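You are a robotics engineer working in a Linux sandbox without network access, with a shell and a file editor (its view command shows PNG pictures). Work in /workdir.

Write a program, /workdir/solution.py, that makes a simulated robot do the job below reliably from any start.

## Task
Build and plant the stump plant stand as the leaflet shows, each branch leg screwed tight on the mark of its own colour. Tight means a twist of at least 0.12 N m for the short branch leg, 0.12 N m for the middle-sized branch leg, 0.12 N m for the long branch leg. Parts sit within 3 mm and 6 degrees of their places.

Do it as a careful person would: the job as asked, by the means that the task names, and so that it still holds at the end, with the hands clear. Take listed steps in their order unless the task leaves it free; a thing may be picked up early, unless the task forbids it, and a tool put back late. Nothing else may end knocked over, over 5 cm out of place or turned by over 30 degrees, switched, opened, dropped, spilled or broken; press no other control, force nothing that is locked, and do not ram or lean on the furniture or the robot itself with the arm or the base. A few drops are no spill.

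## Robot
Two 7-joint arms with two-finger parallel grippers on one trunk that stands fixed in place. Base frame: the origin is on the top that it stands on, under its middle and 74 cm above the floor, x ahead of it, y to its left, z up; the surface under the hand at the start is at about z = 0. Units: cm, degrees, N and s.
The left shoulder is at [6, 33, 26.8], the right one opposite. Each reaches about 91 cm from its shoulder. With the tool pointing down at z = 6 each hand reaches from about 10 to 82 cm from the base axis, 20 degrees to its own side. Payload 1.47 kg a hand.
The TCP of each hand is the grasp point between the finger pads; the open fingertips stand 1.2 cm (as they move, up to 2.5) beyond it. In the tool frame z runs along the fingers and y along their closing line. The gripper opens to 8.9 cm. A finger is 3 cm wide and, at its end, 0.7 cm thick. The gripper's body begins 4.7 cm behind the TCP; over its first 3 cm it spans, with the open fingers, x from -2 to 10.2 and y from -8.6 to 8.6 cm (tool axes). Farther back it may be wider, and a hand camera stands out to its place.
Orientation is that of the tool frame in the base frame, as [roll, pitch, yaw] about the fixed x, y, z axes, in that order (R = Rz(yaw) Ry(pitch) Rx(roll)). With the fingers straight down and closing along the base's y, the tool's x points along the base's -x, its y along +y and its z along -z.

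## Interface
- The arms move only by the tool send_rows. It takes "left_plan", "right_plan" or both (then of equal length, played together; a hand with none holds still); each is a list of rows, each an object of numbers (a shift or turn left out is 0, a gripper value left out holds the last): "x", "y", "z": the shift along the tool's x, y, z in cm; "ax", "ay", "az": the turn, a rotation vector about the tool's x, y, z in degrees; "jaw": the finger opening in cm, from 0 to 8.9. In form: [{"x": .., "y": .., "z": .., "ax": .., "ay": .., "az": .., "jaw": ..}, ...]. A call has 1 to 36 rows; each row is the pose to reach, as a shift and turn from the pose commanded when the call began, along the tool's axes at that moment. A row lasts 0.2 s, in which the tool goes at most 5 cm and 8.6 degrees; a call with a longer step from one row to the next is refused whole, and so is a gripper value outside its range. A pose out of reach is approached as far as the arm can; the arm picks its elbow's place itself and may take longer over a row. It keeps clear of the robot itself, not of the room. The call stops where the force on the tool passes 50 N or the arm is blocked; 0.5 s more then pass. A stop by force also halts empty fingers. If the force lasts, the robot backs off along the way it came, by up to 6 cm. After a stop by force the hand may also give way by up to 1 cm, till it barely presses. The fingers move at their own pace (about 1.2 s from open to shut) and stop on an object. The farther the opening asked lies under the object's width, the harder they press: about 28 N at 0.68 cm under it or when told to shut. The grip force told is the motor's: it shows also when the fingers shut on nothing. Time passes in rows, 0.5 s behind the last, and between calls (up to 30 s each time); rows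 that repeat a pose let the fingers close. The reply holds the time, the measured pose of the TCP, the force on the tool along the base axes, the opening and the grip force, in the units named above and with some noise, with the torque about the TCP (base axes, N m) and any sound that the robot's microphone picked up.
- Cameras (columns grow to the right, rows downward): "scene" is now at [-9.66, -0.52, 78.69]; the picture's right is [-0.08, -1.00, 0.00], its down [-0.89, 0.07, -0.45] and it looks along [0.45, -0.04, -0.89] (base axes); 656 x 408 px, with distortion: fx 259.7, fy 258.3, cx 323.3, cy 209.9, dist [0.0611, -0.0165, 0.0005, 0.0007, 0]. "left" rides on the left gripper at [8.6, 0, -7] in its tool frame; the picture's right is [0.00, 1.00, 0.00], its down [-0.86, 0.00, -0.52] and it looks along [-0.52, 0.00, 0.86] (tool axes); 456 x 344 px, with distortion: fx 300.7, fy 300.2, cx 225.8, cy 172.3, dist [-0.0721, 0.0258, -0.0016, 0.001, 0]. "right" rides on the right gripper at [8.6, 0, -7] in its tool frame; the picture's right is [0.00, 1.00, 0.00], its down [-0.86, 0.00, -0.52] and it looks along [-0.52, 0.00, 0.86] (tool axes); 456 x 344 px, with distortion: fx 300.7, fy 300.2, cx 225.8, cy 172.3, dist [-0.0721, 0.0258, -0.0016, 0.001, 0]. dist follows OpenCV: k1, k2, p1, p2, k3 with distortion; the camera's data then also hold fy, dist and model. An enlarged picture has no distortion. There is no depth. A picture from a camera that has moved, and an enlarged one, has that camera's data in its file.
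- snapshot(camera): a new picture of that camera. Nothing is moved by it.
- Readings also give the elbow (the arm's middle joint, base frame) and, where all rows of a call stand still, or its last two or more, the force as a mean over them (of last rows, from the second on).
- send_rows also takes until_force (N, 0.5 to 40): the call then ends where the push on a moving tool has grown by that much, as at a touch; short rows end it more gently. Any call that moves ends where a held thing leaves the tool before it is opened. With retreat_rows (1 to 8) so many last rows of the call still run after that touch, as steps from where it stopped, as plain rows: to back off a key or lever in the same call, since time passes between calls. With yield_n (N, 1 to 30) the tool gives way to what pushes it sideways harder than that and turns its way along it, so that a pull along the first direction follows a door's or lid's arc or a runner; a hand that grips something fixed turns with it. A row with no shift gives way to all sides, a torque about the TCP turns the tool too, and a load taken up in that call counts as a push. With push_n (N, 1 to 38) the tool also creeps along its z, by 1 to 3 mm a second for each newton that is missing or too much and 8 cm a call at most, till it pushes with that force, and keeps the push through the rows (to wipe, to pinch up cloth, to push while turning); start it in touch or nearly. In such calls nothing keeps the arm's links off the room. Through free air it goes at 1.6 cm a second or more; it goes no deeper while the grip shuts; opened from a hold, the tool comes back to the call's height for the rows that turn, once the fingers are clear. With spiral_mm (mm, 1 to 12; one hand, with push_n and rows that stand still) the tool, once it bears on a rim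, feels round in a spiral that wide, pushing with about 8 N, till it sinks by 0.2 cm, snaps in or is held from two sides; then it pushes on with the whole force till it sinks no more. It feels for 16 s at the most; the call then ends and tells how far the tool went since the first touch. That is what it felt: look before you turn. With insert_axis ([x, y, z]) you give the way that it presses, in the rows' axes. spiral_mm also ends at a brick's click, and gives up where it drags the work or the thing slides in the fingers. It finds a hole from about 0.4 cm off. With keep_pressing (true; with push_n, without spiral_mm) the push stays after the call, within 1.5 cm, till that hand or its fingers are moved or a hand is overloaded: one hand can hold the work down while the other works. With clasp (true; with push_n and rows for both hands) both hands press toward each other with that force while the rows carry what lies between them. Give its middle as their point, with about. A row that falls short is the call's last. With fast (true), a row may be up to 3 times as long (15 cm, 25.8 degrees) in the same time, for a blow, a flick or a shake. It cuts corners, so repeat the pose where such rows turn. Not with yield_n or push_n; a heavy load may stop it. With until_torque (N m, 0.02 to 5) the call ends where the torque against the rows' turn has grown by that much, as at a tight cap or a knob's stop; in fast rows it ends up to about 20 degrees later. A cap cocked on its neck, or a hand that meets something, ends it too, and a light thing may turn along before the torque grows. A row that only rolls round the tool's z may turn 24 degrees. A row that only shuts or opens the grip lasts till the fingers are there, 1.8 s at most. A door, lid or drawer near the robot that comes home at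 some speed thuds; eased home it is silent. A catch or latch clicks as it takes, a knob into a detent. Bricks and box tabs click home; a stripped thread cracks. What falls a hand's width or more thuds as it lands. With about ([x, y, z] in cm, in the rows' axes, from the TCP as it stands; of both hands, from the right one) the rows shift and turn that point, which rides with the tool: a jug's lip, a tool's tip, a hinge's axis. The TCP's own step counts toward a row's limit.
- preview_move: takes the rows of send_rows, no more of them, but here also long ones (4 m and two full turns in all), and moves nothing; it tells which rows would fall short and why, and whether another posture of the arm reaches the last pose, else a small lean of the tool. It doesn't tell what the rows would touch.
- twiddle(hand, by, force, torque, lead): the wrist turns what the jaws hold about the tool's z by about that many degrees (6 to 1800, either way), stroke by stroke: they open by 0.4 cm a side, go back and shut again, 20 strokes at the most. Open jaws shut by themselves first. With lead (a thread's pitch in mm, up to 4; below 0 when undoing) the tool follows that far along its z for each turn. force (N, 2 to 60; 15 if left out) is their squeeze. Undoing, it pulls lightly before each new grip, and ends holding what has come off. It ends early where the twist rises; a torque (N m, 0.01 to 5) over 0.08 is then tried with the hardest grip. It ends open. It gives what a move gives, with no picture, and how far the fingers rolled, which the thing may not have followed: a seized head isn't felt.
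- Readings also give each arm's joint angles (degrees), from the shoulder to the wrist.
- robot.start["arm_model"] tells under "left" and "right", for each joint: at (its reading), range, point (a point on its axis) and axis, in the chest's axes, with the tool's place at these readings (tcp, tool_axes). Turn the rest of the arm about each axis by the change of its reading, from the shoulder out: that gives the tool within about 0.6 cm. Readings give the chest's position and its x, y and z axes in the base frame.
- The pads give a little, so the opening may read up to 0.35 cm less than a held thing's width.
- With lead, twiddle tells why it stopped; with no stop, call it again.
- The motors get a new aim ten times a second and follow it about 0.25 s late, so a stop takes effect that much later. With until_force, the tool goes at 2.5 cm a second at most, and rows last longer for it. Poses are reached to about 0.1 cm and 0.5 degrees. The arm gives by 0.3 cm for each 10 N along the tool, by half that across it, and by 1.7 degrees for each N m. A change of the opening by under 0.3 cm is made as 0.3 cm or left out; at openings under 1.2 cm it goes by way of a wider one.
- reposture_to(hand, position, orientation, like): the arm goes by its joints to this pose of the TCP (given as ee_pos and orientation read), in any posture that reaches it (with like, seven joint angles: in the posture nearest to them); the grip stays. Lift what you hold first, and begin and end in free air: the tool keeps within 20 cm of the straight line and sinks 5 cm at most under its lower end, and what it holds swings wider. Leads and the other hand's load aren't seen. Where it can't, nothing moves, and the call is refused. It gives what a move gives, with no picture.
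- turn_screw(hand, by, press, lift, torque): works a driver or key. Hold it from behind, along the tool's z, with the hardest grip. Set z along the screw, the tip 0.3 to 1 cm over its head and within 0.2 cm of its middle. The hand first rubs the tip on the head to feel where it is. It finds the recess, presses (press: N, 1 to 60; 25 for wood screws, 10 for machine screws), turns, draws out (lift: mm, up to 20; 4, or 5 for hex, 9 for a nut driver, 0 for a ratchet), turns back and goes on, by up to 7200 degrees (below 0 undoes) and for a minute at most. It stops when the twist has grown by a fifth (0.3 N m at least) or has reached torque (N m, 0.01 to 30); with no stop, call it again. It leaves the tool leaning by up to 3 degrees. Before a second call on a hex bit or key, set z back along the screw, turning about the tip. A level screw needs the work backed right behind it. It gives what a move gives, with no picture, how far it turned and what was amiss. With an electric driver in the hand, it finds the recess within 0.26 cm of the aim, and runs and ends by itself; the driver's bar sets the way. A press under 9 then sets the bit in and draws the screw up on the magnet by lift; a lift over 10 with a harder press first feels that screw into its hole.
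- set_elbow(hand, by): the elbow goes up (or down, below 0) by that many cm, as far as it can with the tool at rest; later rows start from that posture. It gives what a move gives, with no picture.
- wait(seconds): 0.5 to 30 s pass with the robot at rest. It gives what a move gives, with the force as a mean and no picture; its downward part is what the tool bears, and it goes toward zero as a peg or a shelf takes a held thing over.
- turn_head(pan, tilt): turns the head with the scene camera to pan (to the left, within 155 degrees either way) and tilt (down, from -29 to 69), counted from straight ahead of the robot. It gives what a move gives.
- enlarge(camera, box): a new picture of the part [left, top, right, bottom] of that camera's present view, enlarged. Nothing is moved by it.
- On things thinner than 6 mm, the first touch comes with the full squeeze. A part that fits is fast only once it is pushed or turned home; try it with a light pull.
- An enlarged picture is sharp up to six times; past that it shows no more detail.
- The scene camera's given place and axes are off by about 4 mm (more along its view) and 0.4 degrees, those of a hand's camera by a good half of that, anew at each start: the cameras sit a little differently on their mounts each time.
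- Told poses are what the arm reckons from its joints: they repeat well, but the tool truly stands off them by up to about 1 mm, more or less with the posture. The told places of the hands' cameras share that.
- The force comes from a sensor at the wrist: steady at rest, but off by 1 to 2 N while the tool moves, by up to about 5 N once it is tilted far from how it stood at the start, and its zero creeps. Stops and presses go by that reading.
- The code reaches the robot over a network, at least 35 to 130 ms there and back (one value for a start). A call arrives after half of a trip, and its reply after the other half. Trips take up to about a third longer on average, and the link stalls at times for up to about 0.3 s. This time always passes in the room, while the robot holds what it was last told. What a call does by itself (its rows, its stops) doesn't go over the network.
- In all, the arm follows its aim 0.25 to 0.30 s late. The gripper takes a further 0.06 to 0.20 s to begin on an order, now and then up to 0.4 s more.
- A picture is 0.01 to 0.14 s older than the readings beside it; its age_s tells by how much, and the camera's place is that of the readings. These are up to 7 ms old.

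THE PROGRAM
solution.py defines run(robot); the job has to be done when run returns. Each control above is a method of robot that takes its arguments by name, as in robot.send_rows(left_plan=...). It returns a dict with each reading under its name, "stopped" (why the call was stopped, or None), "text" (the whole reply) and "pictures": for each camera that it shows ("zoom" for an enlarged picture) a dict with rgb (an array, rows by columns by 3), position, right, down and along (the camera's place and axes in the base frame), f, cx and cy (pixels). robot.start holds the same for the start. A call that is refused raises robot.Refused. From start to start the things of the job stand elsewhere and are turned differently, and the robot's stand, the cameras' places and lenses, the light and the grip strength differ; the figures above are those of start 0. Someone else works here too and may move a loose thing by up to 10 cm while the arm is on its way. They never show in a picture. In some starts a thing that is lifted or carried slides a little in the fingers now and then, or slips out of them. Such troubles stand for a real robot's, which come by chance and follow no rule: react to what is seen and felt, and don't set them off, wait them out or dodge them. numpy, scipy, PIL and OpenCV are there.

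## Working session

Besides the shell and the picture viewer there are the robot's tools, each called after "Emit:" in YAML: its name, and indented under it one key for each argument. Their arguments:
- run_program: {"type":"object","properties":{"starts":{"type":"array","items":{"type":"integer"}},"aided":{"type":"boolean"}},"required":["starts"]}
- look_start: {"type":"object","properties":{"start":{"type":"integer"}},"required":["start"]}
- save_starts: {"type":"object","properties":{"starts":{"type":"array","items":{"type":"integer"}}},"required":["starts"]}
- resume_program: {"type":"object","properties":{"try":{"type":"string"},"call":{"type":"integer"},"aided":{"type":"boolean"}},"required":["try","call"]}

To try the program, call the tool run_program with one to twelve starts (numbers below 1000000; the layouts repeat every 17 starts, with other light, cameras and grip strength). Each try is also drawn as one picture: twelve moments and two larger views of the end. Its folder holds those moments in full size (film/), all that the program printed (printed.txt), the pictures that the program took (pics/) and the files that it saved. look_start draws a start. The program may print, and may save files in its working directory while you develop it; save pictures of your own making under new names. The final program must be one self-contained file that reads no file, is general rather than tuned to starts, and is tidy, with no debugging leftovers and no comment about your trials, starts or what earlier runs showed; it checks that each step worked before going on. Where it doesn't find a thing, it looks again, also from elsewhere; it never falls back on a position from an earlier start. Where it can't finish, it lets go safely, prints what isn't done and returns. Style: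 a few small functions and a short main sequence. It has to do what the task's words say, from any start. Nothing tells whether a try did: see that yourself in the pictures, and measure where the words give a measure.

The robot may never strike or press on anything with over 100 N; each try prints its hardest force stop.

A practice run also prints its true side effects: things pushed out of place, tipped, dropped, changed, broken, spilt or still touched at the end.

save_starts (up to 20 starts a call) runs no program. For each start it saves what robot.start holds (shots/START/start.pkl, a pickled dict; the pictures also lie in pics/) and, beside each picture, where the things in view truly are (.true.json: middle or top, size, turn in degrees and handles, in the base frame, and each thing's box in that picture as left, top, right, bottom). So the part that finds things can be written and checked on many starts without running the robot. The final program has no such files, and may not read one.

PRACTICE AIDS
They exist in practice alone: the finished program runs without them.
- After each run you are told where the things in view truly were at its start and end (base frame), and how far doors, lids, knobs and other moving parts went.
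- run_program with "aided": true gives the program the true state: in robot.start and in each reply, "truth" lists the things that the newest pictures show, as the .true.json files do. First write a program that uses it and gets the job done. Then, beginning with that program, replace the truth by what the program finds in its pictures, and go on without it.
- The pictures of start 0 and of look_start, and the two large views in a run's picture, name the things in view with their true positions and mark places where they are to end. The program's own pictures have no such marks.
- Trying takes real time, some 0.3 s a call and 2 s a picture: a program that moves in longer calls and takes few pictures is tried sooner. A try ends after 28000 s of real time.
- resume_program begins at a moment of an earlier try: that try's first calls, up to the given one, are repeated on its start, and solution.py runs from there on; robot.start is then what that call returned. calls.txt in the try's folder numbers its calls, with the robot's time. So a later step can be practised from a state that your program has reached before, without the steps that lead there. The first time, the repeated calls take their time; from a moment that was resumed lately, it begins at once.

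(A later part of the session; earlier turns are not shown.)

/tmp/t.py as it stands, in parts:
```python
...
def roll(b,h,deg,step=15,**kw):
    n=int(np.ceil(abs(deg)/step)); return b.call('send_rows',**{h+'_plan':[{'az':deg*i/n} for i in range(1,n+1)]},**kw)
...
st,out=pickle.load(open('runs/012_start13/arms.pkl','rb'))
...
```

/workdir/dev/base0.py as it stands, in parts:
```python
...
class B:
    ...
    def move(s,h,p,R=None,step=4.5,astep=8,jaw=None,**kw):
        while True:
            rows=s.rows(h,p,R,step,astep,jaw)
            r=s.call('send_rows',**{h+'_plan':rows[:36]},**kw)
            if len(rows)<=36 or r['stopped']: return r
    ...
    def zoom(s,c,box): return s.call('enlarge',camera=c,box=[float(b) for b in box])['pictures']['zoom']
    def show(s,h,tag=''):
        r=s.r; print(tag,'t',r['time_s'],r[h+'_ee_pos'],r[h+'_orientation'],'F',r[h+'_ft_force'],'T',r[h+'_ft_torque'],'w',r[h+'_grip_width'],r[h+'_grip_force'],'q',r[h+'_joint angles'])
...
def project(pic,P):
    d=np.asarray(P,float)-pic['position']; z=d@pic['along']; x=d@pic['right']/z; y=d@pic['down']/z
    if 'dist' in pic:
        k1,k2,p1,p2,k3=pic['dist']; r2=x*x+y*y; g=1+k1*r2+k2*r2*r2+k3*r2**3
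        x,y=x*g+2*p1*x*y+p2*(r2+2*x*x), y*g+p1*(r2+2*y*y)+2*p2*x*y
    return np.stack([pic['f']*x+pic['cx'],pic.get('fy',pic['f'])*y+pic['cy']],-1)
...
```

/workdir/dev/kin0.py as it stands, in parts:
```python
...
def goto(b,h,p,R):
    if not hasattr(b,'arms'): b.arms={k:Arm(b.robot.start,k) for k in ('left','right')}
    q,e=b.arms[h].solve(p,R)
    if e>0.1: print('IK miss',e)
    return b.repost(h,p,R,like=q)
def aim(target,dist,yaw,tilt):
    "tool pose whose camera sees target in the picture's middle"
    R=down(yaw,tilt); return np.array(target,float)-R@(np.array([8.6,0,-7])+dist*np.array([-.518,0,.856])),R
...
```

View /tmp/m.png

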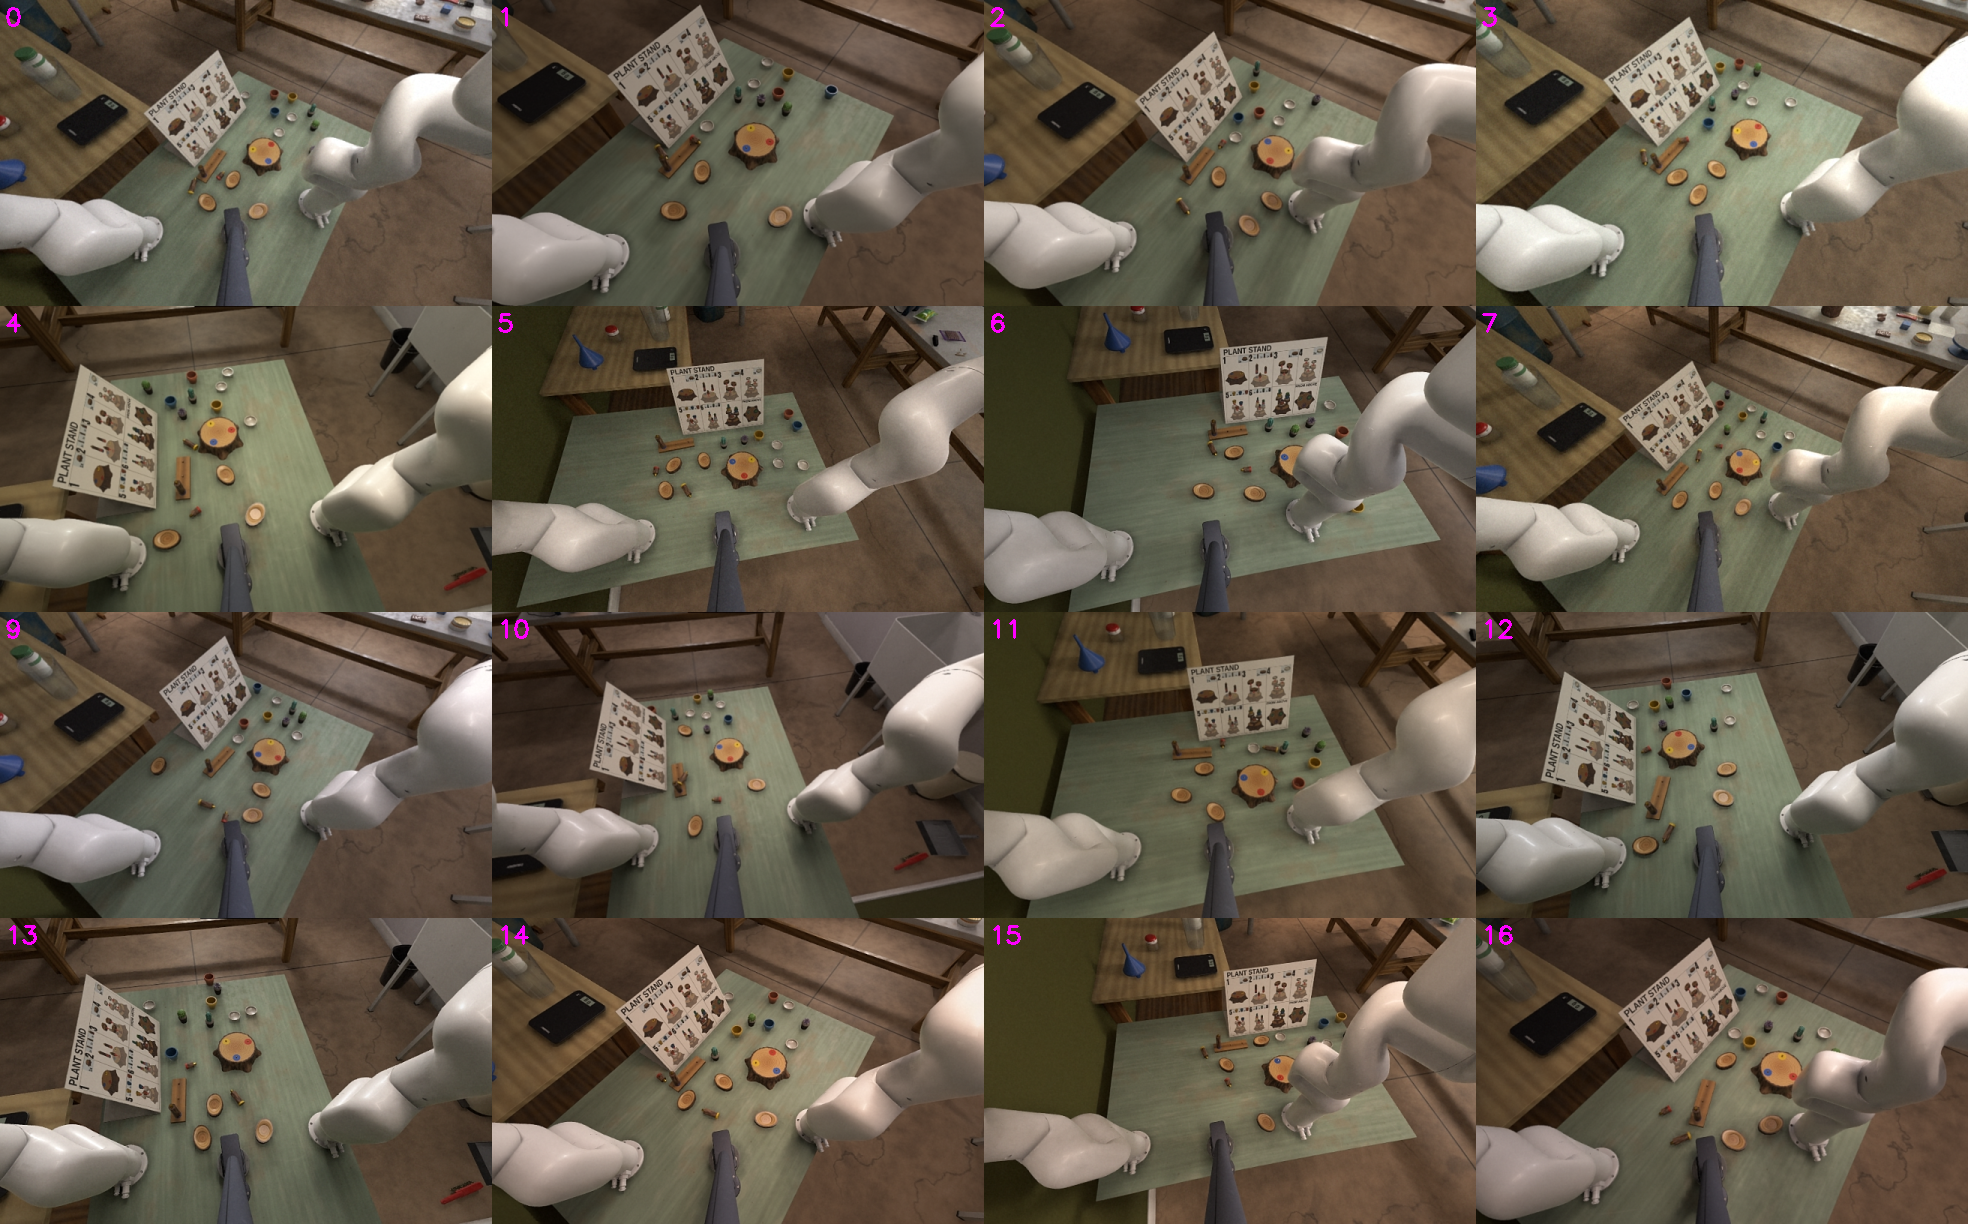

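```bash
cd /workdir && grep -h -E "refused|stopped" runs/016_start1[02]/log.txt | cut -c1-250; python3 - <<'E'
import pickle,cv2,numpy as np,sys
sys.path.insert(0,'dev')
from base0 import project
st,o=pickle.load(open('data/survey1.pkl','rb'))
for k in('wide','tile00','tile11'):
    p=o[k][0]; print(k,{a:(np.round(b,3).tolist() if a not in('model',) else b) for a,b in p.items() if a!='rgb'},p['rgb'].shape)
ims=[]
for s,P in ((1,(38,8,1)),(3,(37,9,1)),(10,(28,16,1)),(14,(33,17,1)),(15,(46,-5,1)),(0,(24,8,1))):
    st,o=pickle.load(open(f'data/survey{s}.pkl','rb'))
    best=min((k for k in o if 'tile' in k),key=lambda k:np.abs((project(o[k][0],P)-(328,206))/(328,206)).max())
    p=o[best][0]; c=project(p,P); im=cv2.getRectSubPix(p['rgb'],(240,200),tuple(map(float,c))); ims.append(cv2.resize(im,None,fx=2,fy=2,interpolation=cv2.INTER_CUBIC))
cv2.imwrite('/tmp/m.png',np.vstack([np.hstack(ims[:3]),np.hstack(ims[3:])])[...,::-1])
E
```

```text
refused left [  39.  -12.    0.  100.    0.   92. -139.] it found no way there; nothing moved
refused left [  39.  -12.    0.  100.    0.   92. -138.] it found no way there; nothing moved
wide {'position': [-9.61, -1.13, 78.82], 'right': [-0.174, -0.985, 0.0], 'down': [-0.87, 0.153, -0.469], 'along': [0.462, -0.081, -0.883], 'f': 329.8, 'cx': 323.3, 'cy': 209.9, 'fy': 327.9, 'dist': [0.061, -0.016, 0.0, 0.001, 0.0], 'model': 'radial', 'age_s': 0.022} (408, 656, 3)
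tile00 {'position': [-9.61, -1.13, 78.82], 'right': [-0.174, -0.985, 0.0], 'down': [-0.87, 0.153, -0.469], 'along': [0.462, -0.081, -0.883], 'f': 994.0, 'cx': 834.4, 'cy': 622.6, 'age_s': 0.04} (412, 656, 3)
tile11 {'position': [-9.61, -1.13, 78.82], 'right': [-0.174, -0.985, 0.0], 'down': [-0.87, 0.153, -0.469], 'along': [0.462, -0.081, -0.883], 'f': 981.7, 'cx': 279.3, 'cy': 282.7, 'age_s': 0.023} (412, 656, 3)
```

View /tmp/m.png

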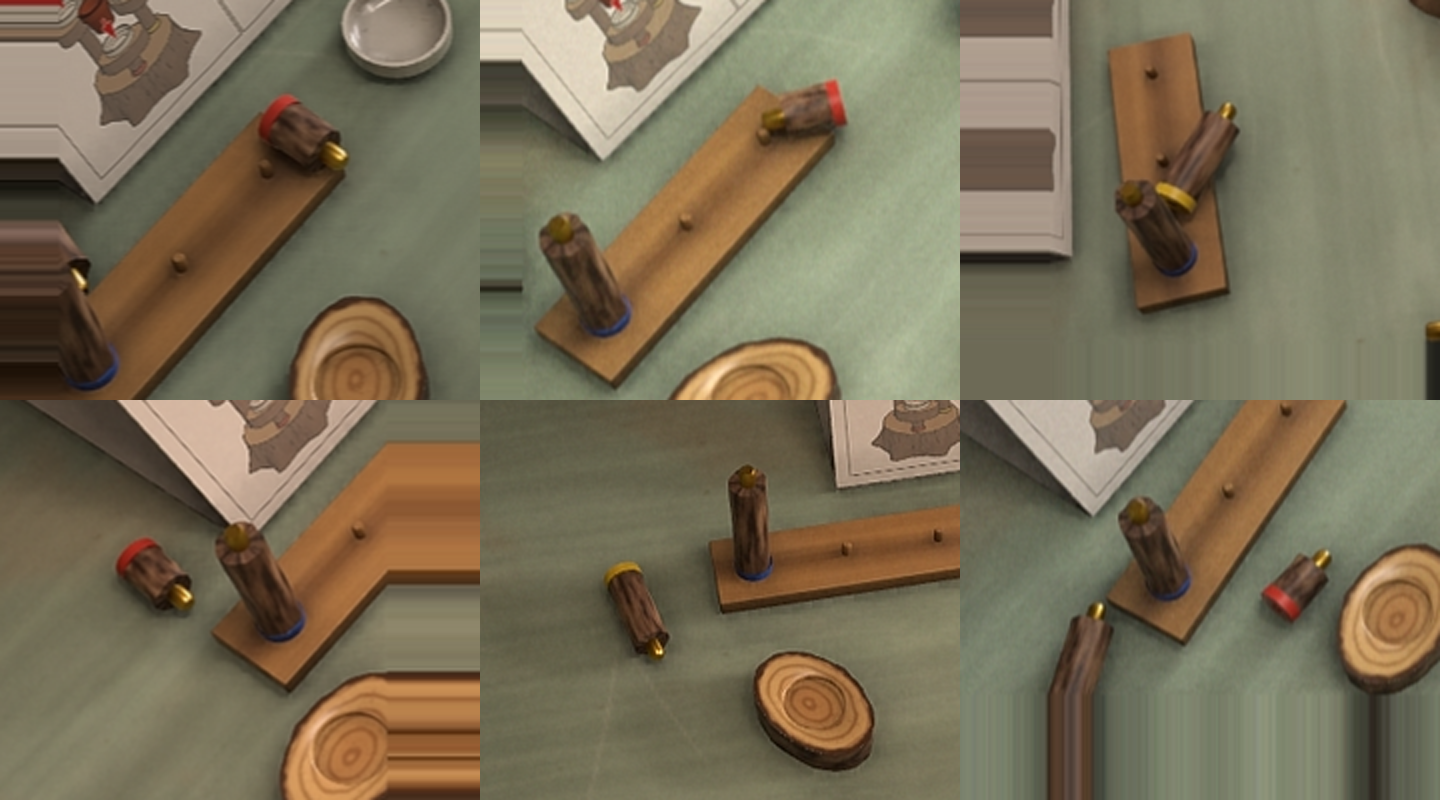

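```bash
mkdir -p /workdir/src && cd /workdir/src && cat > a_head.py <<'E'
"""Builds and plants the stump plant stand.

Lengths are in cm and angles in degrees; a pose is a 4x4 matrix in the base frame.
"""
import functools
import itertools
from collections import namedtuple

import cv2
import numpy as np
from scipy.optimize import least_squares
from scipy.spatial.transform import Rotation

inv = np.linalg.inv
norm = np.linalg.norm


class Setback(Exception):
    """A step did not work and has to be taken again."""


# ---------------------------------------------------------------- poses

def frame(position=(0, 0, 0), turn=(0, 0, 0)):
    """The pose with this position and rotation vector."""
    pose = np.eye(4)
    pose[:3, :3] = Rotation.from_rotvec(turn, degrees=True).as_matrix()
    pose[:3, 3] = position
    return pose


def twist(pose):
    """The position and rotation vector of a pose, as six numbers."""
    return np.r_[pose[:3, 3], Rotation.from_matrix(pose[:3, :3]).as_rotvec(degrees=True)]


def spin(angle):
    return frame(turn=(0, 0, angle))


def lifted(pose, by):
    return frame((0, 0, by)) @ pose


def placed(pose, points):
    return np.asarray(points) @ pose[:3, :3].T + pose[:3, 3]


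def heading(vector):
    return np.degrees(np.arctan2(vector[1], vector[0]))


def lean(pose):
    """The angle between a pose's z axis and the vertical."""
    return np.degrees(np.arccos(np.clip(pose[2, 2], -1, 1)))


def apart(one, other):
    """The level distance between two poses."""
    return norm(one[:2, 3] - other[:2, 3])


def hand_pose(position, yaw, tilt=0):
    """Fingers down with the camera on the side of yaw; a tilt above 0 brings the camera lower."""
    return frame(position, (0, 0, yaw)) @ frame(turn=(180, 0, 0)) @ frame(turn=(0, -tilt, 0))

E
cat > b_shapes.py <<'E'

# ---------------------------------------------------------------- the things

SIDES = 32


class Solid:
    """A surface lofted through rings (z, half size, colour up to the next ring), from the bottom centre round."""

    def __init__(self, rings, at=(0, 0), square=False):
        angle = np.arange(SIDES) * 2 * np.pi / SIDES
        unit = np.c_[np.cos(angle), np.sin(angle)]
        unit = unit / np.abs(unit).max(1, keepdims=True) if square else unit * 1.003
        coarse = np.array([np.r_[np.broadcast_to(size, 2), z] for z, size, _ in rings], float)
        step = max(0.5, np.ptp(coarse[:, 2]) / 12)
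        cuts = np.ceil(np.abs(np.diff(coarse[:, 2])) / step).clip(1).astype(int)
        fine = np.vstack([np.linspace(a, b, n, endpoint=False) for a, b, n in zip(coarse, coarse[1:], cuts)]
                         + [coarse[-1]])
        self.band = np.repeat(np.arange(len(cuts)), cuts)
        self.colours = [colour for _, _, colour in rings[:-1]]
        self.points = np.dstack([fine[:, None, :2] * unit + at, np.tile(fine[:, 2:], SIDES)])
        self.blocks = []
        for low, high in zip(fine, fine[1:]):
            if high[2] > low[2]:
                half = np.maximum(low[:2], high[:2])
                self.blocks.append([*at, (low[2] + high[2]) / 2, *half, (high[2] - low[2]) / 2,
                                    0 if square else half.min()])


def leg_shape(length, colour):
    return [Solid([(0, 0, 'bark'), (0, 1.15, colour), (0.6, 1.15, colour), (0.6, 1.1, 'bark'),
                   (length, 1.1, 'bark'), (length, 0.48, 'brass'), (length + 0.8, 0.48, 'brass'),
                   (length + 1, 0.3, 'brass'), (length + 1, 0, None)])]


def pot_shape(colour):
    return [Solid([(0, 0, colour), (0, 1.65, colour), (3.05, 2.1, colour), (3.05, 2.4, colour), (4.1, 2.4, colour),
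                   (4.1, 2.05, colour), (0.5, 1.4, 'black'), (0.5, 0, None)])]


def plant_shape(colour, outline):
    return [Solid([(0, 0, 'black'), (0, 1.3, 'black'), (3.1, 1.83, 'grit')] + [(z, r, colour) for z, r in outline])]


MARKS = {'red': -90, 'yellow': 30, 'blue': 150}
STUDS = {colour: spin(angle) @ frame((5, 0, 5)) for colour, angle in MARKS.items()}
STUMP = [Solid([(0, 0, 'bark'), (0, 8.4, 'bark'), (2, 7.6, 'bark'), (5, 7.15, 'bark'), (5, 6.8, 'wood'), (5, 0, None)])]
STUMP += [Solid([(5.01, 1.4, colour), (5.01, 0.3, 'brass'), (5.8, 0.3, 'brass'), (5.8, 0, None)], stud[:2, 3])
          for colour, stud in STUDS.items()]
STRIP = [Solid([(0, 0, 'plank'), (0, (8.5, 2.5), 'plank'), (1.2, (8.5, 2.5), 'plank'), (1.2, 0, None)], square=True)]
STRIP += [Solid([(1.21, 0.27, 'plank'), (2.1, 0.27, 'plank'), (2.1, 0, None)], (x, 0)) for x in (-6, 0, 6)]

SHAPES = {
    'leaflet': [Solid([(0, (21, 9.65), 'white'), (26.5, (21, 0.1), None)], square=True)],
    'stump': STUMP,
    'strip': STRIP,
    'slice': [Solid([(0, 0, 'wood'), (0, (3.95, 2.65), 'bark'), (0, (4.2, 2.9), 'bark'), (2, (4.2, 2.9), 'bark'),
                     (2, (3.95, 2.65), 'wood'), (2, 1.85, 'wood'), (1.7, 1.85, 'wood'), (1.7, 0, None)])],
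    'saucer': [Solid([(0, 0, 'white'), (0, 1.7, 'white'), (0.5, 1.7, 'white'), (0.5, 2.62, 'white'),
                      (1.6, 2.62, 'white'), (1.6, 2.35, 'white'), (0.6, 2.35, 'white'), (0.6, 0, None)])],
    'orange pot': pot_shape('orange'),
    'blue pot': pot_shape('navy'),
    'yellow pot': pot_shape('yellow'),
    'rosette': plant_shape('purple', [(3.1, 0.7), (4.3, 1.6), (5.8, 0.6), (5.8, 0)]),
    'barrel cactus': plant_shape('green', [(3.1, 1.0), (3.9, 1.55), (4.7, 1.7), (5.5, 1.5), (6.2, 0.8), (6.4, 0)]),
    'column cactus': plant_shape('teal', [(3.1, 1.15), (7.1, 1.15), (7.7, 0.8), (8, 0)]),
    'long leg': leg_shape(8.3, 'blue'),
    'middle leg': leg_shape(5.7, 'yellow'),
    'short leg': leg_shape(3.1, 'red'),
}


class Thing:
    """A part or a piece of furniture, with the pose of the middle of its foot."""

    def __init__(self, kind, pose):
        self.kind, self.pose = kind, pose
        self.solids = SHAPES[kind]

    def points(self):
        return placed(self.pose, np.vstack([solid.points.reshape(-1, 3) for solid in self.solids]))

    def middle(self):
        return placed(self.pose, (0, 0, self.solids[0].points[..., 2].max() / 2))

E
cd .. && cat > dev/boot.py <<'E'
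import pickle,cv2,numpy as np,sys,json,glob
exec(open('src/a_head.py').read()+open('src/b_shapes.py').read())
E
python3 - <<'E'
import pickle,numpy as np
g=pickle.load(open('/workdir/dev/geo5.pkl','rb'))
def m(k,x,y,s=3):
    im=g[k][0]['rgb']; f=456/380; x=int(x*f);y=int(y*f); return im[y-s:y+s,x-s:x+s].reshape(-1,3).mean(0).round()
print('table',m('slice',30,150),m('mid',100,60),m('col',350,60),m('pot2',20,20))
print('wood',m('slice',180,60),m('slice',180,150),m('stump',190,90),'bark',m('mid',180,150),m('slice2',180,110),m('stump2',180,50))
print('yellow',m('mid',92,150),m('stump',262,105),m('ros',60,20),'red',m('short',115,150),m('stump',175,228),'blue',m('stump',115,95),'navy',m('pot2',170,45),m('pot2',100,150))
print('orange',m('pot',170,100),m('pot',170,180),'white',m('saucer',170,105),m('saucer',170,190),'plank',m('long',100,75),'black',m('ros',175,70),'grit',m('ros',120,135,2),'purple',m('ros',165,180),'teal',m('col',175,180),'green',m('barrel',175,210),'brass',m('short',245,160))
E
```

```text
table [94. 96. 78.] [122. 126. 103.] [117. 127. 106.] [82. 88. 73.]
wood [198. 163. 130.] [142. 101.  71.] [166. 122.  81.] bark [121.  92.  75.] [95. 73. 52.] [28. 24. 14.]
yellow [203. 162.  49.] [175. 140.  45.] [77. 54.  5.] red [169.  67.  59.] [117.  41.  34.] blue [ 62.  85. 142.] navy [54. 75. 99.] [12. 29. 40.]
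orange [68. 42. 28.] [118.  64.  43.] white [114. 114. 102.] [122. 119. 109.] plank [124.  85.  47.] black [23. 20. 15.] grit [63. 58. 52.] purple [82. 69. 82.] teal [32. 54. 45.] green [101. 109.  75.] brass [234. 176.  59.]
```

```bash
cd /workdir && cat > src/c_vision.py <<'E'

# ---------------------------------------------------------------- pictures

class Picture:
    """An undistorted picture with its camera's pose and, for each pixel, the odds of each colour."""

    def __init__(self, data, mount=np.eye(4)):
        self.rgb = cv2.GaussianBlur(data['rgb'].astype(np.float32), (0, 0), 0.7)
        self.size = np.array(self.rgb.shape[1::-1])
        axes = Rotation.from_matrix(np.c_[data['right'], data['down'], data['along']])
        self.told = frame(data['position'], axes.as_rotvec(degrees=True))
        self.pose = self.told @ mount
        self.focus, self.centre = data['f'], np.array([data['cx'], data['cy']])
        self.open = np.ones(self.rgb.shape[:2], np.uint8)
        self.odds = None

    def project(self, points):
        local = placed(inv(self.pose), points)
        return self.focus * local[..., :2] / local[..., 2:].clip(1) + self.centre

    def scale(self, points):
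        """Pixels to the cm at these points."""
        return self.focus / placed(inv(self.pose), points)[..., 2].clip(1)

    def at_height(self, pixels, z):
        slope = (pixels - self.centre) / self.focus
        rays = np.concatenate([slope, np.ones_like(slope[..., :1])], -1) @ self.pose[:3, :3].T
        return self.pose[:3, 3] + rays * (z - self.pose[2, 3]) / rays[..., 2:].clip(None, -0.05)

    def read(self, layer, pixels):
        """The values of a layer at these pixels, 0 outside the picture."""
        x, y = np.moveaxis(np.rint(pixels).astype(int), -1, 0)
        inside = (x >= 0) & (y >= 0) & (x < self.size[0]) & (y < self.size[1])
        return layer[y.clip(0, self.size[1] - 1), x.clip(0, self.size[0] - 1)] * inside

    def area(self, points):
        """The mask of what the hull of these points covers."""
        mask = np.zeros_like(self.open)
        cv2.fillConvexPoly(mask, cv2.convexHull(self.project(points).clip(-9000, 9000).astype(np.int32)), 1)
        return mask > 0

    def hide(self, balls):
        """Leave out what these balls (x, y, z, radius) cover."""
        local = placed(inv(self.pose), balls[:, :3])
        for ball in balls[local[:, 2] > balls[:, 3] + 1]:
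            self.open[self.area(ball[:3] + ball[3] * BALL)] = 0

    def sort_colours(self, table_colour):
        tone = tones(self.rgb, table_colour).reshape(-1, 3)
        odds = np.empty((len(COLOURS), len(tone)), np.float32)
        for row, (mean, spread) in zip(odds, COLOURS.values()):
            whiten = np.zeros((3, 3), np.float32)
            whiten[np.tril_indices(3)] = spread
            off = (tone - np.float32(mean)) @ whiten
            row[:] = np.prod(whiten.diagonal()) * (1 + np.einsum('ij,ij->i', off, off) / 9) ** -6
        odds /= odds.sum(0) + 1
        self.odds = dict(zip(COLOURS, odds.reshape(-1, *self.open.shape)))


BALL = np.array([p / norm(p) for p in itertools.product((-1, -0.4, 0.4, 1), repeat=3)])


def tones(rgb, table_colour):
    """Brightness and two hues, as logarithms against the table's colour."""
    red, green, blue = np.moveaxis(np.log(rgb / np.float32(table_colour) + np.float32(0.1)), -1, 0)
    return np.stack([(red + green + blue) / 3, red - green, blue - green], -1)


def facing(points, picture):
    """Which faces of a loft are turned towards the camera."""
    onward = np.roll(points, -1, 1)
    normals = np.cross(onward[:-1] - points[1:], onward[1:] - points[:-1])
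    return np.einsum('ijk,ijk->ij', normals, picture.pose[:3, 3] - points[:-1]) > 1e-9


def draw(things, picture):
    """Numbers each pixel by the band of the things that it should show; gives the bands' colours too."""
    colours, quads, numbers, heights = ['table'], [], [], []
    for thing in things:
        for solid in thing.solids:
            points = placed(thing.pose, solid.points)
            row, side = np.nonzero(facing(points, picture))
            corners = row[:, None] + [0, 0, 1, 1], (side[:, None] + [0, 1, 1, 0]) % SIDES
            quads.append(picture.project(points)[corners])
            heights.append(points[..., 2][corners].mean(1))
            numbers.append(solid.band[row] + len(colours))
            colours += solid.colours
    quads, numbers = np.rint(np.vstack(quads).clip(-9000, 9000) * 16).astype(np.int32), np.hstack(numbers).tolist()
    bands = np.zeros(picture.open.shape, np.uint16)
    for k in np.argsort(np.hstack(heights)):
        cv2.fillConvexPoly(bands, quads[k], numbers[k], shift=4)
    return bands, np.array(colours)

E
cat > dev/train0.py <<'E'
# bootstrap colour statistics from the survey tiles
import pickle,cv2,numpy as np,sys,json,glob
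exec(''.join(open(f'src/{n}.py').read() for n in('a_head','b_shapes','c_vision')))
NAMES={'stump foot':'stump','log slice':'slice','pot saucer':'saucer','orange thumb pot':'orange pot','blue thumb pot':'blue pot','yellow thumb pot':'yellow pot','rosette succulent':'rosette','barrel cactus':'barrel cactus','column cactus':'column cactus','short branch leg':'short leg','middle-sized branch leg':'middle leg','long branch leg':'long leg','plant stand leaflet':'leaflet','peg strip':'strip'}
def from_truth(t):
    k=NAMES[t['name']]; h=max(s.points[...,2].max() for s in SHAPES[k])
    if t['tilt']>45: T=frame(t['centre'],(0,0,t['yaw']))@frame(turn=(0,t['tilt'],0))@frame((0,0,-h/2))
    else: T=frame([*t['centre'][:2],t['foot_top_z'][0]],(0,0,t['yaw']))
    return Thing(k,T)
def truths(s):
    st,o=pickle.load(open(f'data/survey{s}.pkl','rb')); out=[]
    for tr in [st.get('truth',[])]+[r['truth'] for p,r in o.values()]:
        for t in tr:
            if t['name'] in NAMES:
                th=from_truth(t)
                if not any(x.kind==th.kind and apart(x.pose,th.pose)<1 for x in out): out.append(th)
    if not any(t.kind=='strip' for t in out):
        L=[t for t in out if t.kind=='long leg'][0]; out.append(Thing('strip',L.pose@frame((6,0,-1.2))))
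    return st,o,out
if __name__=='__main__':
  S={}; vis=[]
  for s in range(17):
    st,o,things=truths(s)
    w=o['wide'][0]; P=Picture(w); g=np.mgrid[10:46:1,-25:26:1].reshape(2,-1).T; px=P.project(np.c_[g,0*g[:,0]]).astype(int)
    ref=np.median(P.rgb[px[:,1],px[:,0]],0); print(s,len(things),ref.round())
    for k in o:
        if 'tile' not in k: continue
        P=Picture(o[k][0]); tn=tones(P.rgb,ref)
        non=(np.hypot(tn[...,1],tn[...,2]).clip(0,.15)/.15).clip(0,1); non=np.maximum(non,(np.abs(tn[...,0]-.1).clip(.3,.6)-.3)/.3)
        ths=[t for t in things if t.kind!='leaflet' and np.all((P.project(t.points()).min(0)>10)&(P.project(t.points()).max(0)<P.size-10))]
        if len(ths)<2: continue
        bands,cols=draw(ths,P); m=(bands>0).astype(np.float32); ring=cv2.dilate(m,np.ones((9,9)))-m
        t=m/m.sum()-ring/ring.sum(); r=cv2.matchTemplate(cv2.copyMakeBorder(non.astype(np.float32),14,14,14,14,0),t,cv2.TM_CCORR)
        dy,dx=np.array(np.unravel_index(r.argmax(),r.shape))-14; P.centre=P.centre+(dx,dy)
        for th in ths:
            b,c=draw([th],P); m=b>0; ring=(cv2.dilate(m.astype(np.uint8),np.ones((9,9)))>0)&~m
            if non[ring].mean()>.45 and th.kind not in('stump',) and 'leg' not in th.kind or (tn[m][:,0].mean()>.3 and th.kind!='saucer'): continue
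            allb,allc=draw(ths,P); lab=allc[allb]
            for col in set(c[1:]):
                mm=cv2.erode(((c[b]==col)&(lab==col)).astype(np.uint8),np.ones((2,2) if col in('brass','grit') or 'leg' in th.kind else (3,3)))>0
                v=tn[mm]; S.setdefault(col,[]).append(v[np.random.permutation(len(v))[:150]])
            if non[ring].mean()<.3: v=tn[(cv2.dilate(m.astype(np.uint8),np.ones((25,25)))>0)&~(cv2.dilate((allb>0).astype(np.uint8),np.ones((5,5)))>0)]; S.setdefault('table',[]).append(v[np.random.permutation(len(v))[:150]])
        if k=='tile11' and s in(1,8,13,5):
            b,c=draw(ths,P); e=cv2.morphologyEx(b,cv2.MORPH_GRADIENT,np.ones((2,2)))>0; im=o[k][0]['rgb'].copy(); im[e]=(im[e]+np.array([255,0,255]))//2; vis.append(im)
  pickle.dump({k:np.vstack(v) for k,v in S.items()},open('data/tones0.pkl','wb'))
  cv2.imwrite('/tmp/m.png',np.vstack([np.hstack(vis[:2]),np.hstack(vis[2:4])])[...,::-1])
  for k,v in S.items():
    v=np.vstack(v); print(k,len(v),np.median(v,0).round(2),(1.48*np.median(np.abs(v-np.median(v,0)),0)).round(2))
E
python3 dev/train0.py
```

```text
0 18 [115. 114.  91.]
1 17 [94. 92. 71.]
2 18 [99. 96. 77.]
3 17 [134. 135. 106.]
4 17 [132. 132. 100.]
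5 17 [107. 105.  82.]
6 17 [102. 104.  85.]
7 17 [116. 111.  83.]
8 17 [107. 115.  99.]
9 17 [101. 103.  86.]
10 17 [129. 128. 103.]
11 16 [97. 94. 71.]
12 17 [119. 122.  98.]
13 17 [112. 110.  89.]
14 17 [128. 115.  87.]
15 17 [109. 104.  80.]
16 18 [110. 100.  80.]
yellow 5805 [ 0.07  0.21 -0.77] [0.33 0.04 0.28]
bark 15000 [-0.58  0.24 -0.09] [0.37 0.08 0.07]
blue 3074 [-0.02 -0.27  0.66] [0.21 0.13 0.08]
brass 6714 [-0.49  0.26 -0.64] [0.41 0.08 0.42]
red 4497 [-0.11  0.89  0.01] [0.21 0.15 0.07]
wood 7200 [ 0.23  0.27 -0.22] [0.19 0.05 0.06]
black 4559 [-1.27  0.1  -0.09] [0.29 0.04 0.06]
white 4200 [0.34 0.08 0.09] [0.26 0.02 0.03]
orange 750 [-0.51  0.57 -0.15] [0.43 0.13 0.08]
table 5100 [ 0.12 -0.02  0.01] [0.12 0.02 0.01]
navy 450 [-0.57 -0.25  0.38] [0.55 0.2  0.13]
plank 1350 [-0.07  0.32 -0.25] [0.16 0.03 0.05]
grit 4119 [-0.29  0.11  0.05] [0.3  0.02 0.03]
purple 1650 [-0.29  0.16  0.31] [0.32 0.03 0.04]
teal 1500 [-0.47 -0.32  0.02] [0.36 0.1  0.05]
green 1050 [-0.29 -0.22 -0.41] [0.35 0.06 0.12]
```

View /tmp/m.png

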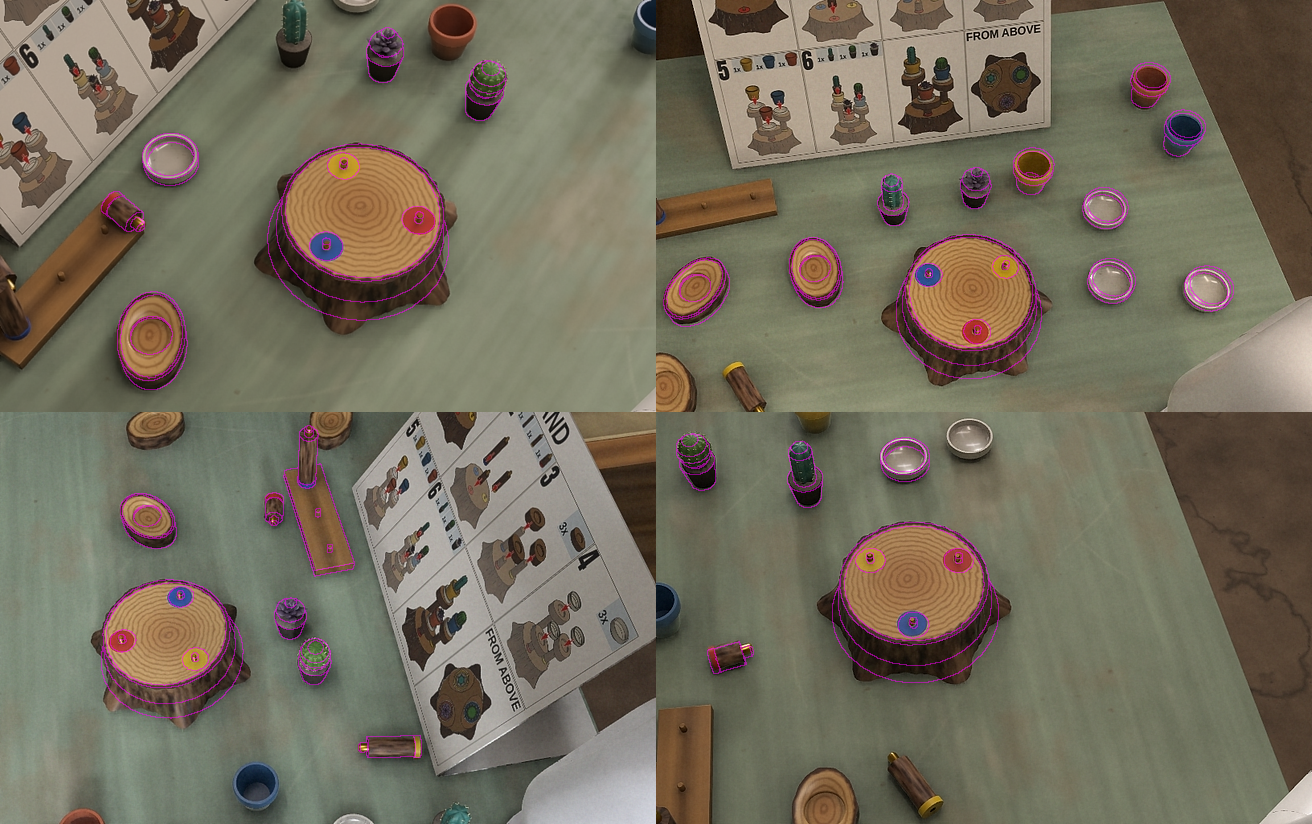

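```bash
cd /workdir && python3 - <<'E'
import pickle,cv2,numpy as np,sys,glob,json
sys.path.insert(0,'dev')
from base0 import project
ims=[]
def grid(p):
    im=np.ascontiguousarray(cv2.resize(p['rgb'],None,fx=1.4,fy=1.4,interpolation=cv2.INTER_CUBIC))
    for x in(-5,0,5):
        for z in (0,5,10,15,20,30):
            u=project(p,[x,0,z])*1.4; cv2.circle(im,tuple(u.astype(int)),2,(255,255,0) if x else (255,0,255),-1)
    return cv2.copyMakeBorder(im[:480,:640],0,max(0,480-im.shape[0]),0,max(0,640-im.shape[1]),0)
st,o=pickle.load(open('runs/012_start13/arms.pkl','rb'))
c=[]
for h,q,p in o:
    u=project(p,[0,0,5]); 
    if 0<u[0]<456 and 0<u[1]<400: c.append(p)
for f in glob.glob('runs/*/pics/*_left.json')+glob.glob('runs/*/pics/*_right.json')+glob.glob('shots/*/pics/*t.json'):
    p=json.load(open(f)); p={k:(np.array(v) if isinstance(v,list) else v) for k,v in p.items()}
    d=np.array([0,0,5])-p['position']
    if d@p['along']/np.linalg.norm(d)>.86: p['rgb']=cv2.imread(f[:-4]+'png')[...,::-1]; c.append(p); 
c.sort(key=lambda p:np.linalg.norm(p['position']))
print([np.round(p['position']).tolist() for p in c][:12])
sel=[];
for p in c:
    if all(np.linalg.norm(np.array(p['position'])-q['position'])>8 for q in sel): sel.append(p)
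ims=[grid(p) for p in sel[:3]]
st,o=pickle.load(open('data/survey9.pkl','rb')); ims.append(grid(o['tile12'][0]))
cv2.imwrite('/tmp/m.png',np.vstack([np.hstack(ims[:2]),np.hstack(ims[-2:])])[...,::-1])
E
```

```text
[[38.0, -12.0, 33.0]]
```

View /tmp/m.png

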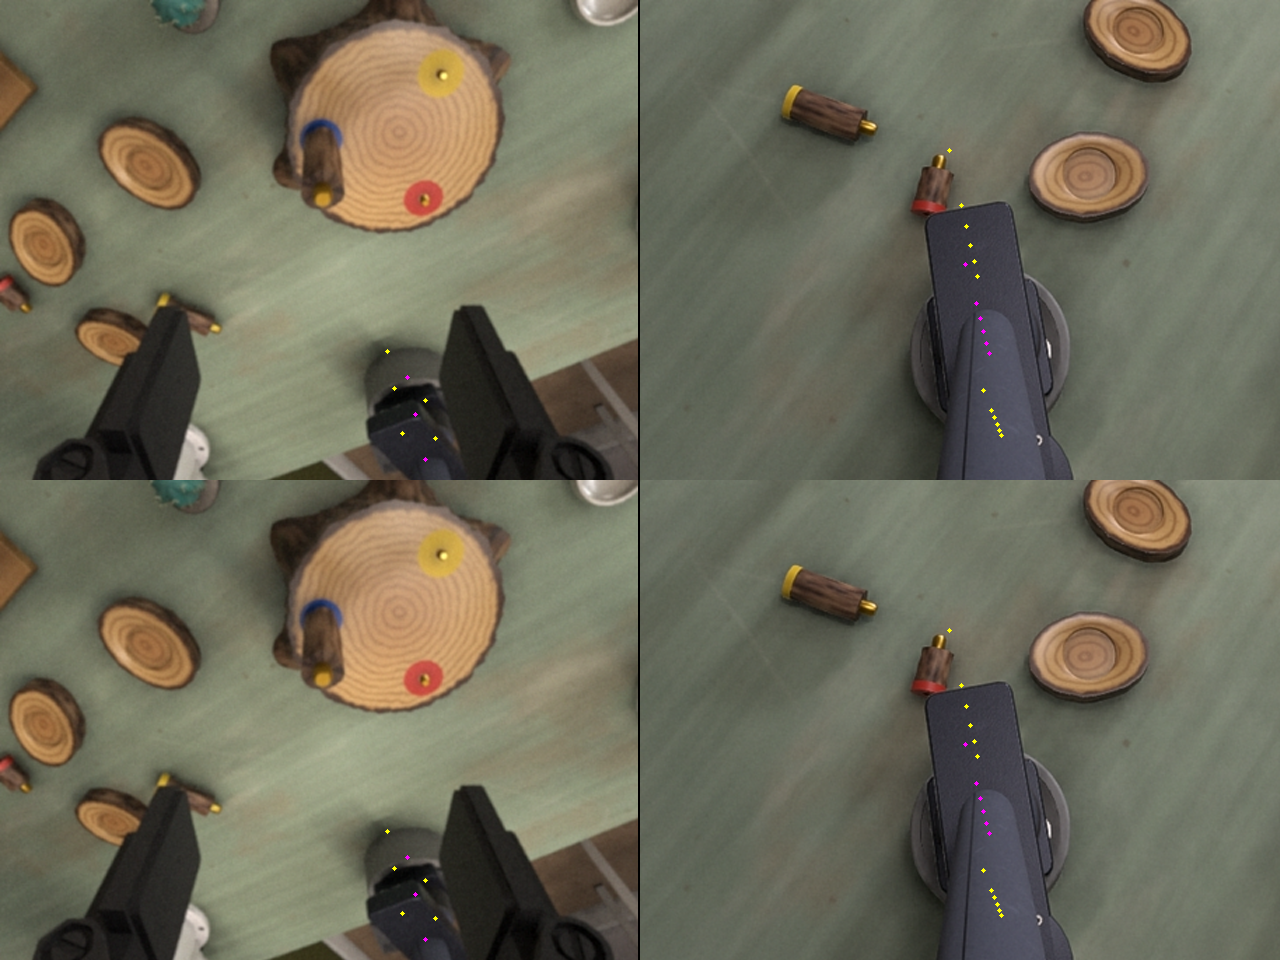

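```bash
cd /workdir && cat dev/base0.py dev/kin0.py > solution.py && cat >> solution.py <<'E'
def run(robot):
    import sys; sys.stdout=open('log.txt','w',buffering=1)
    b=B(robot); out=[]
    for h in ('left','right'):
        p,R=b.pose(h); b.move(h,[p[0],p[1],40],R)
    for h,t,d,yaw,tilt in (('left',[0,0,12],36,95,35),('left',[0,0,12],38,10,30),('left',[-8,0,45],42,70,50)):
        try: goto(b,h,*aim(t,d,yaw,tilt))
        except robot.Refused as e: print(e); continue
        b.show(h); out.append(b.zoom(h,[0,0,456,344]))
    pickle.dump(out,open('post.pkl','wb'))
E
```

```text
(no output)
```

Emit:
run_program:
  starts: [15]
  aided: true

```text
start 15: the program ran to its end; ended at 10 s after 7 calls; force stops 0; side effects: none; picture: runs/017_start15/film.png
truly, at the start (base frame, cm): stump foot middle [26.9, -33.5, 2.9], turned -129.0 degrees; log slice middle [46.8, -28.9, 1.0], turned -85.0 degrees; pot saucer middle [47.4, -39.1, 0.8], turned -45.0 degrees; orange thumb pot middle [27.2, -58.5, 2.1], turned -151.0 degrees; rosette succulent middle [41.0, -52.6, 2.9], turned -26.0 degrees; log slice middle [6.0, -19.7, 1.0], turned -148.0 degrees; pot saucer middle [11.2, -52.8, 0.8], turned 124.0 degrees; blue thumb pot middle [50.7, -62.6, 2.1], turned 52.0 degrees; barrel cactus middle [14.9, -61.2, 3.2], turned -103.0 degrees; log slice middle [35.9, -8.8, 1.0], turned 35.0 degrees; pot saucer middle [38.7, -60.1, 0.8], turned 106.0 degrees; yellow thumb pot middle [52.9, -72.9, 2.1], turned 132.0 degrees; column cactus middle [42.2, -72.1, 4.0], turned -137.0 degrees; short branch leg middle [26.2, -8.0, 1.1], turned -166.0 degrees; middle-sized branch leg middle [44.6, 0.6, 1.1], turned -167.0 degrees; long branch leg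 middle [47.0, -6.9, 5.9], turned -90.0 degrees
truly, at the end (base frame, cm): stump foot middle [26.9, -33.5, 2.9], turned -129.0 degrees; log slice middle [46.8, -28.9, 1.0], turned -85.0 degrees; pot saucer middle [47.4, -39.1, 0.8], turned -45.0 degrees; orange thumb pot middle [27.2, -58.5, 2.1], turned -151.0 degrees; rosette succulent middle [41.0, -52.6, 2.9], turned -26.0 degrees; log slice middle [6.0, -19.7, 1.0], turned -148.0 degrees; pot saucer middle [11.2, -52.8, 0.8], turned 124.0 degrees; blue thumb pot middle [50.7, -62.6, 2.1], turned 52.0 degrees; barrel cactus middle [14.9, -61.2, 3.2], turned -103.0 degrees; log slice middle [35.9, -8.8, 1.0], turned 35.0 degrees; pot saucer middle [38.7, -60.1, 0.8], turned 106.0 degrees; yellow thumb pot middle [52.9, -72.9, 2.1], turned 132.0 degrees; column cactus middle [42.2, -72.1, 4.0], turned -137.0 degrees; short branch leg middle [26.2, -8.0, 1.1], turned -166.0 degrees; middle-sized branch leg middle [44.6, 0.6, 1.1], turned -167.0 degrees; long branch leg middle [47.0, -6.9, 5.9], turned -90.0 degrees
```

```bash
cd /workdir && cut -c1-100 runs/017_start15/log.txt; python3 - <<'E'
import pickle,cv2,numpy as np,sys,glob,json
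sys.path.insert(0,'dev')
from base0 import project
ims=[]
for n,p in enumerate(pickle.load(open('runs/017_start15/post.pkl','rb'))):
    print(p['f'],p['cx'],p['cy'],p['rgb'].shape,p['right'])
    im=np.ascontiguousarray(cv2.resize(p['rgb'],None,fx=1.5,fy=1.5,interpolation=cv2.INTER_CUBIC)); im=(255*(im/255)**.6).astype(np.uint8)
    for x in(-15,-10,-5,0,5):
        for z in range(0,80,5):
            P=[x,0,z] if n!=1 else [0,x+5,z]
            u=project(p,P)*1.5; cv2.circle(im,tuple(u.astype(int)),2,(255,255,0) if P[0]+P[1] else (255,0,255),-1)
            if x==5: cv2.putText(im,str(z),tuple((u+5).astype(int)),0,.4,(255,255,255))
    ims.append(im[::-1,::-1] if 0 else im)
cv2.imwrite('/tmp/m.png',np.hstack(ims)[...,::-1])
E
```

```text
it found no way there; nothing moved
 t 7.2 [21.99, 3.89, 28.51] [180.0, 30.2, 9.9] F [0.0, -0.1, 0.1] T [0.0, 0.01, -0.01] w 8.88 0.0 q 
  stopped reposture_to stopped (left hand): the arm was blocked; the commanded pose is now the measu
 t 9.4 [18.85, 33.33, 44.39] [-177.1, 36.1, 43.6] F [-1.2, -0.7, -1.1] T [0.03, -0.03, 0.01] w 8.88 
286.2 226.3 172.7 (347, 456, 3) [ 0.171  -0.9852  0.0013]
286.2 226.3 172.7 (347, 456, 3) [ 0.6689 -0.7424 -0.0366]
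```

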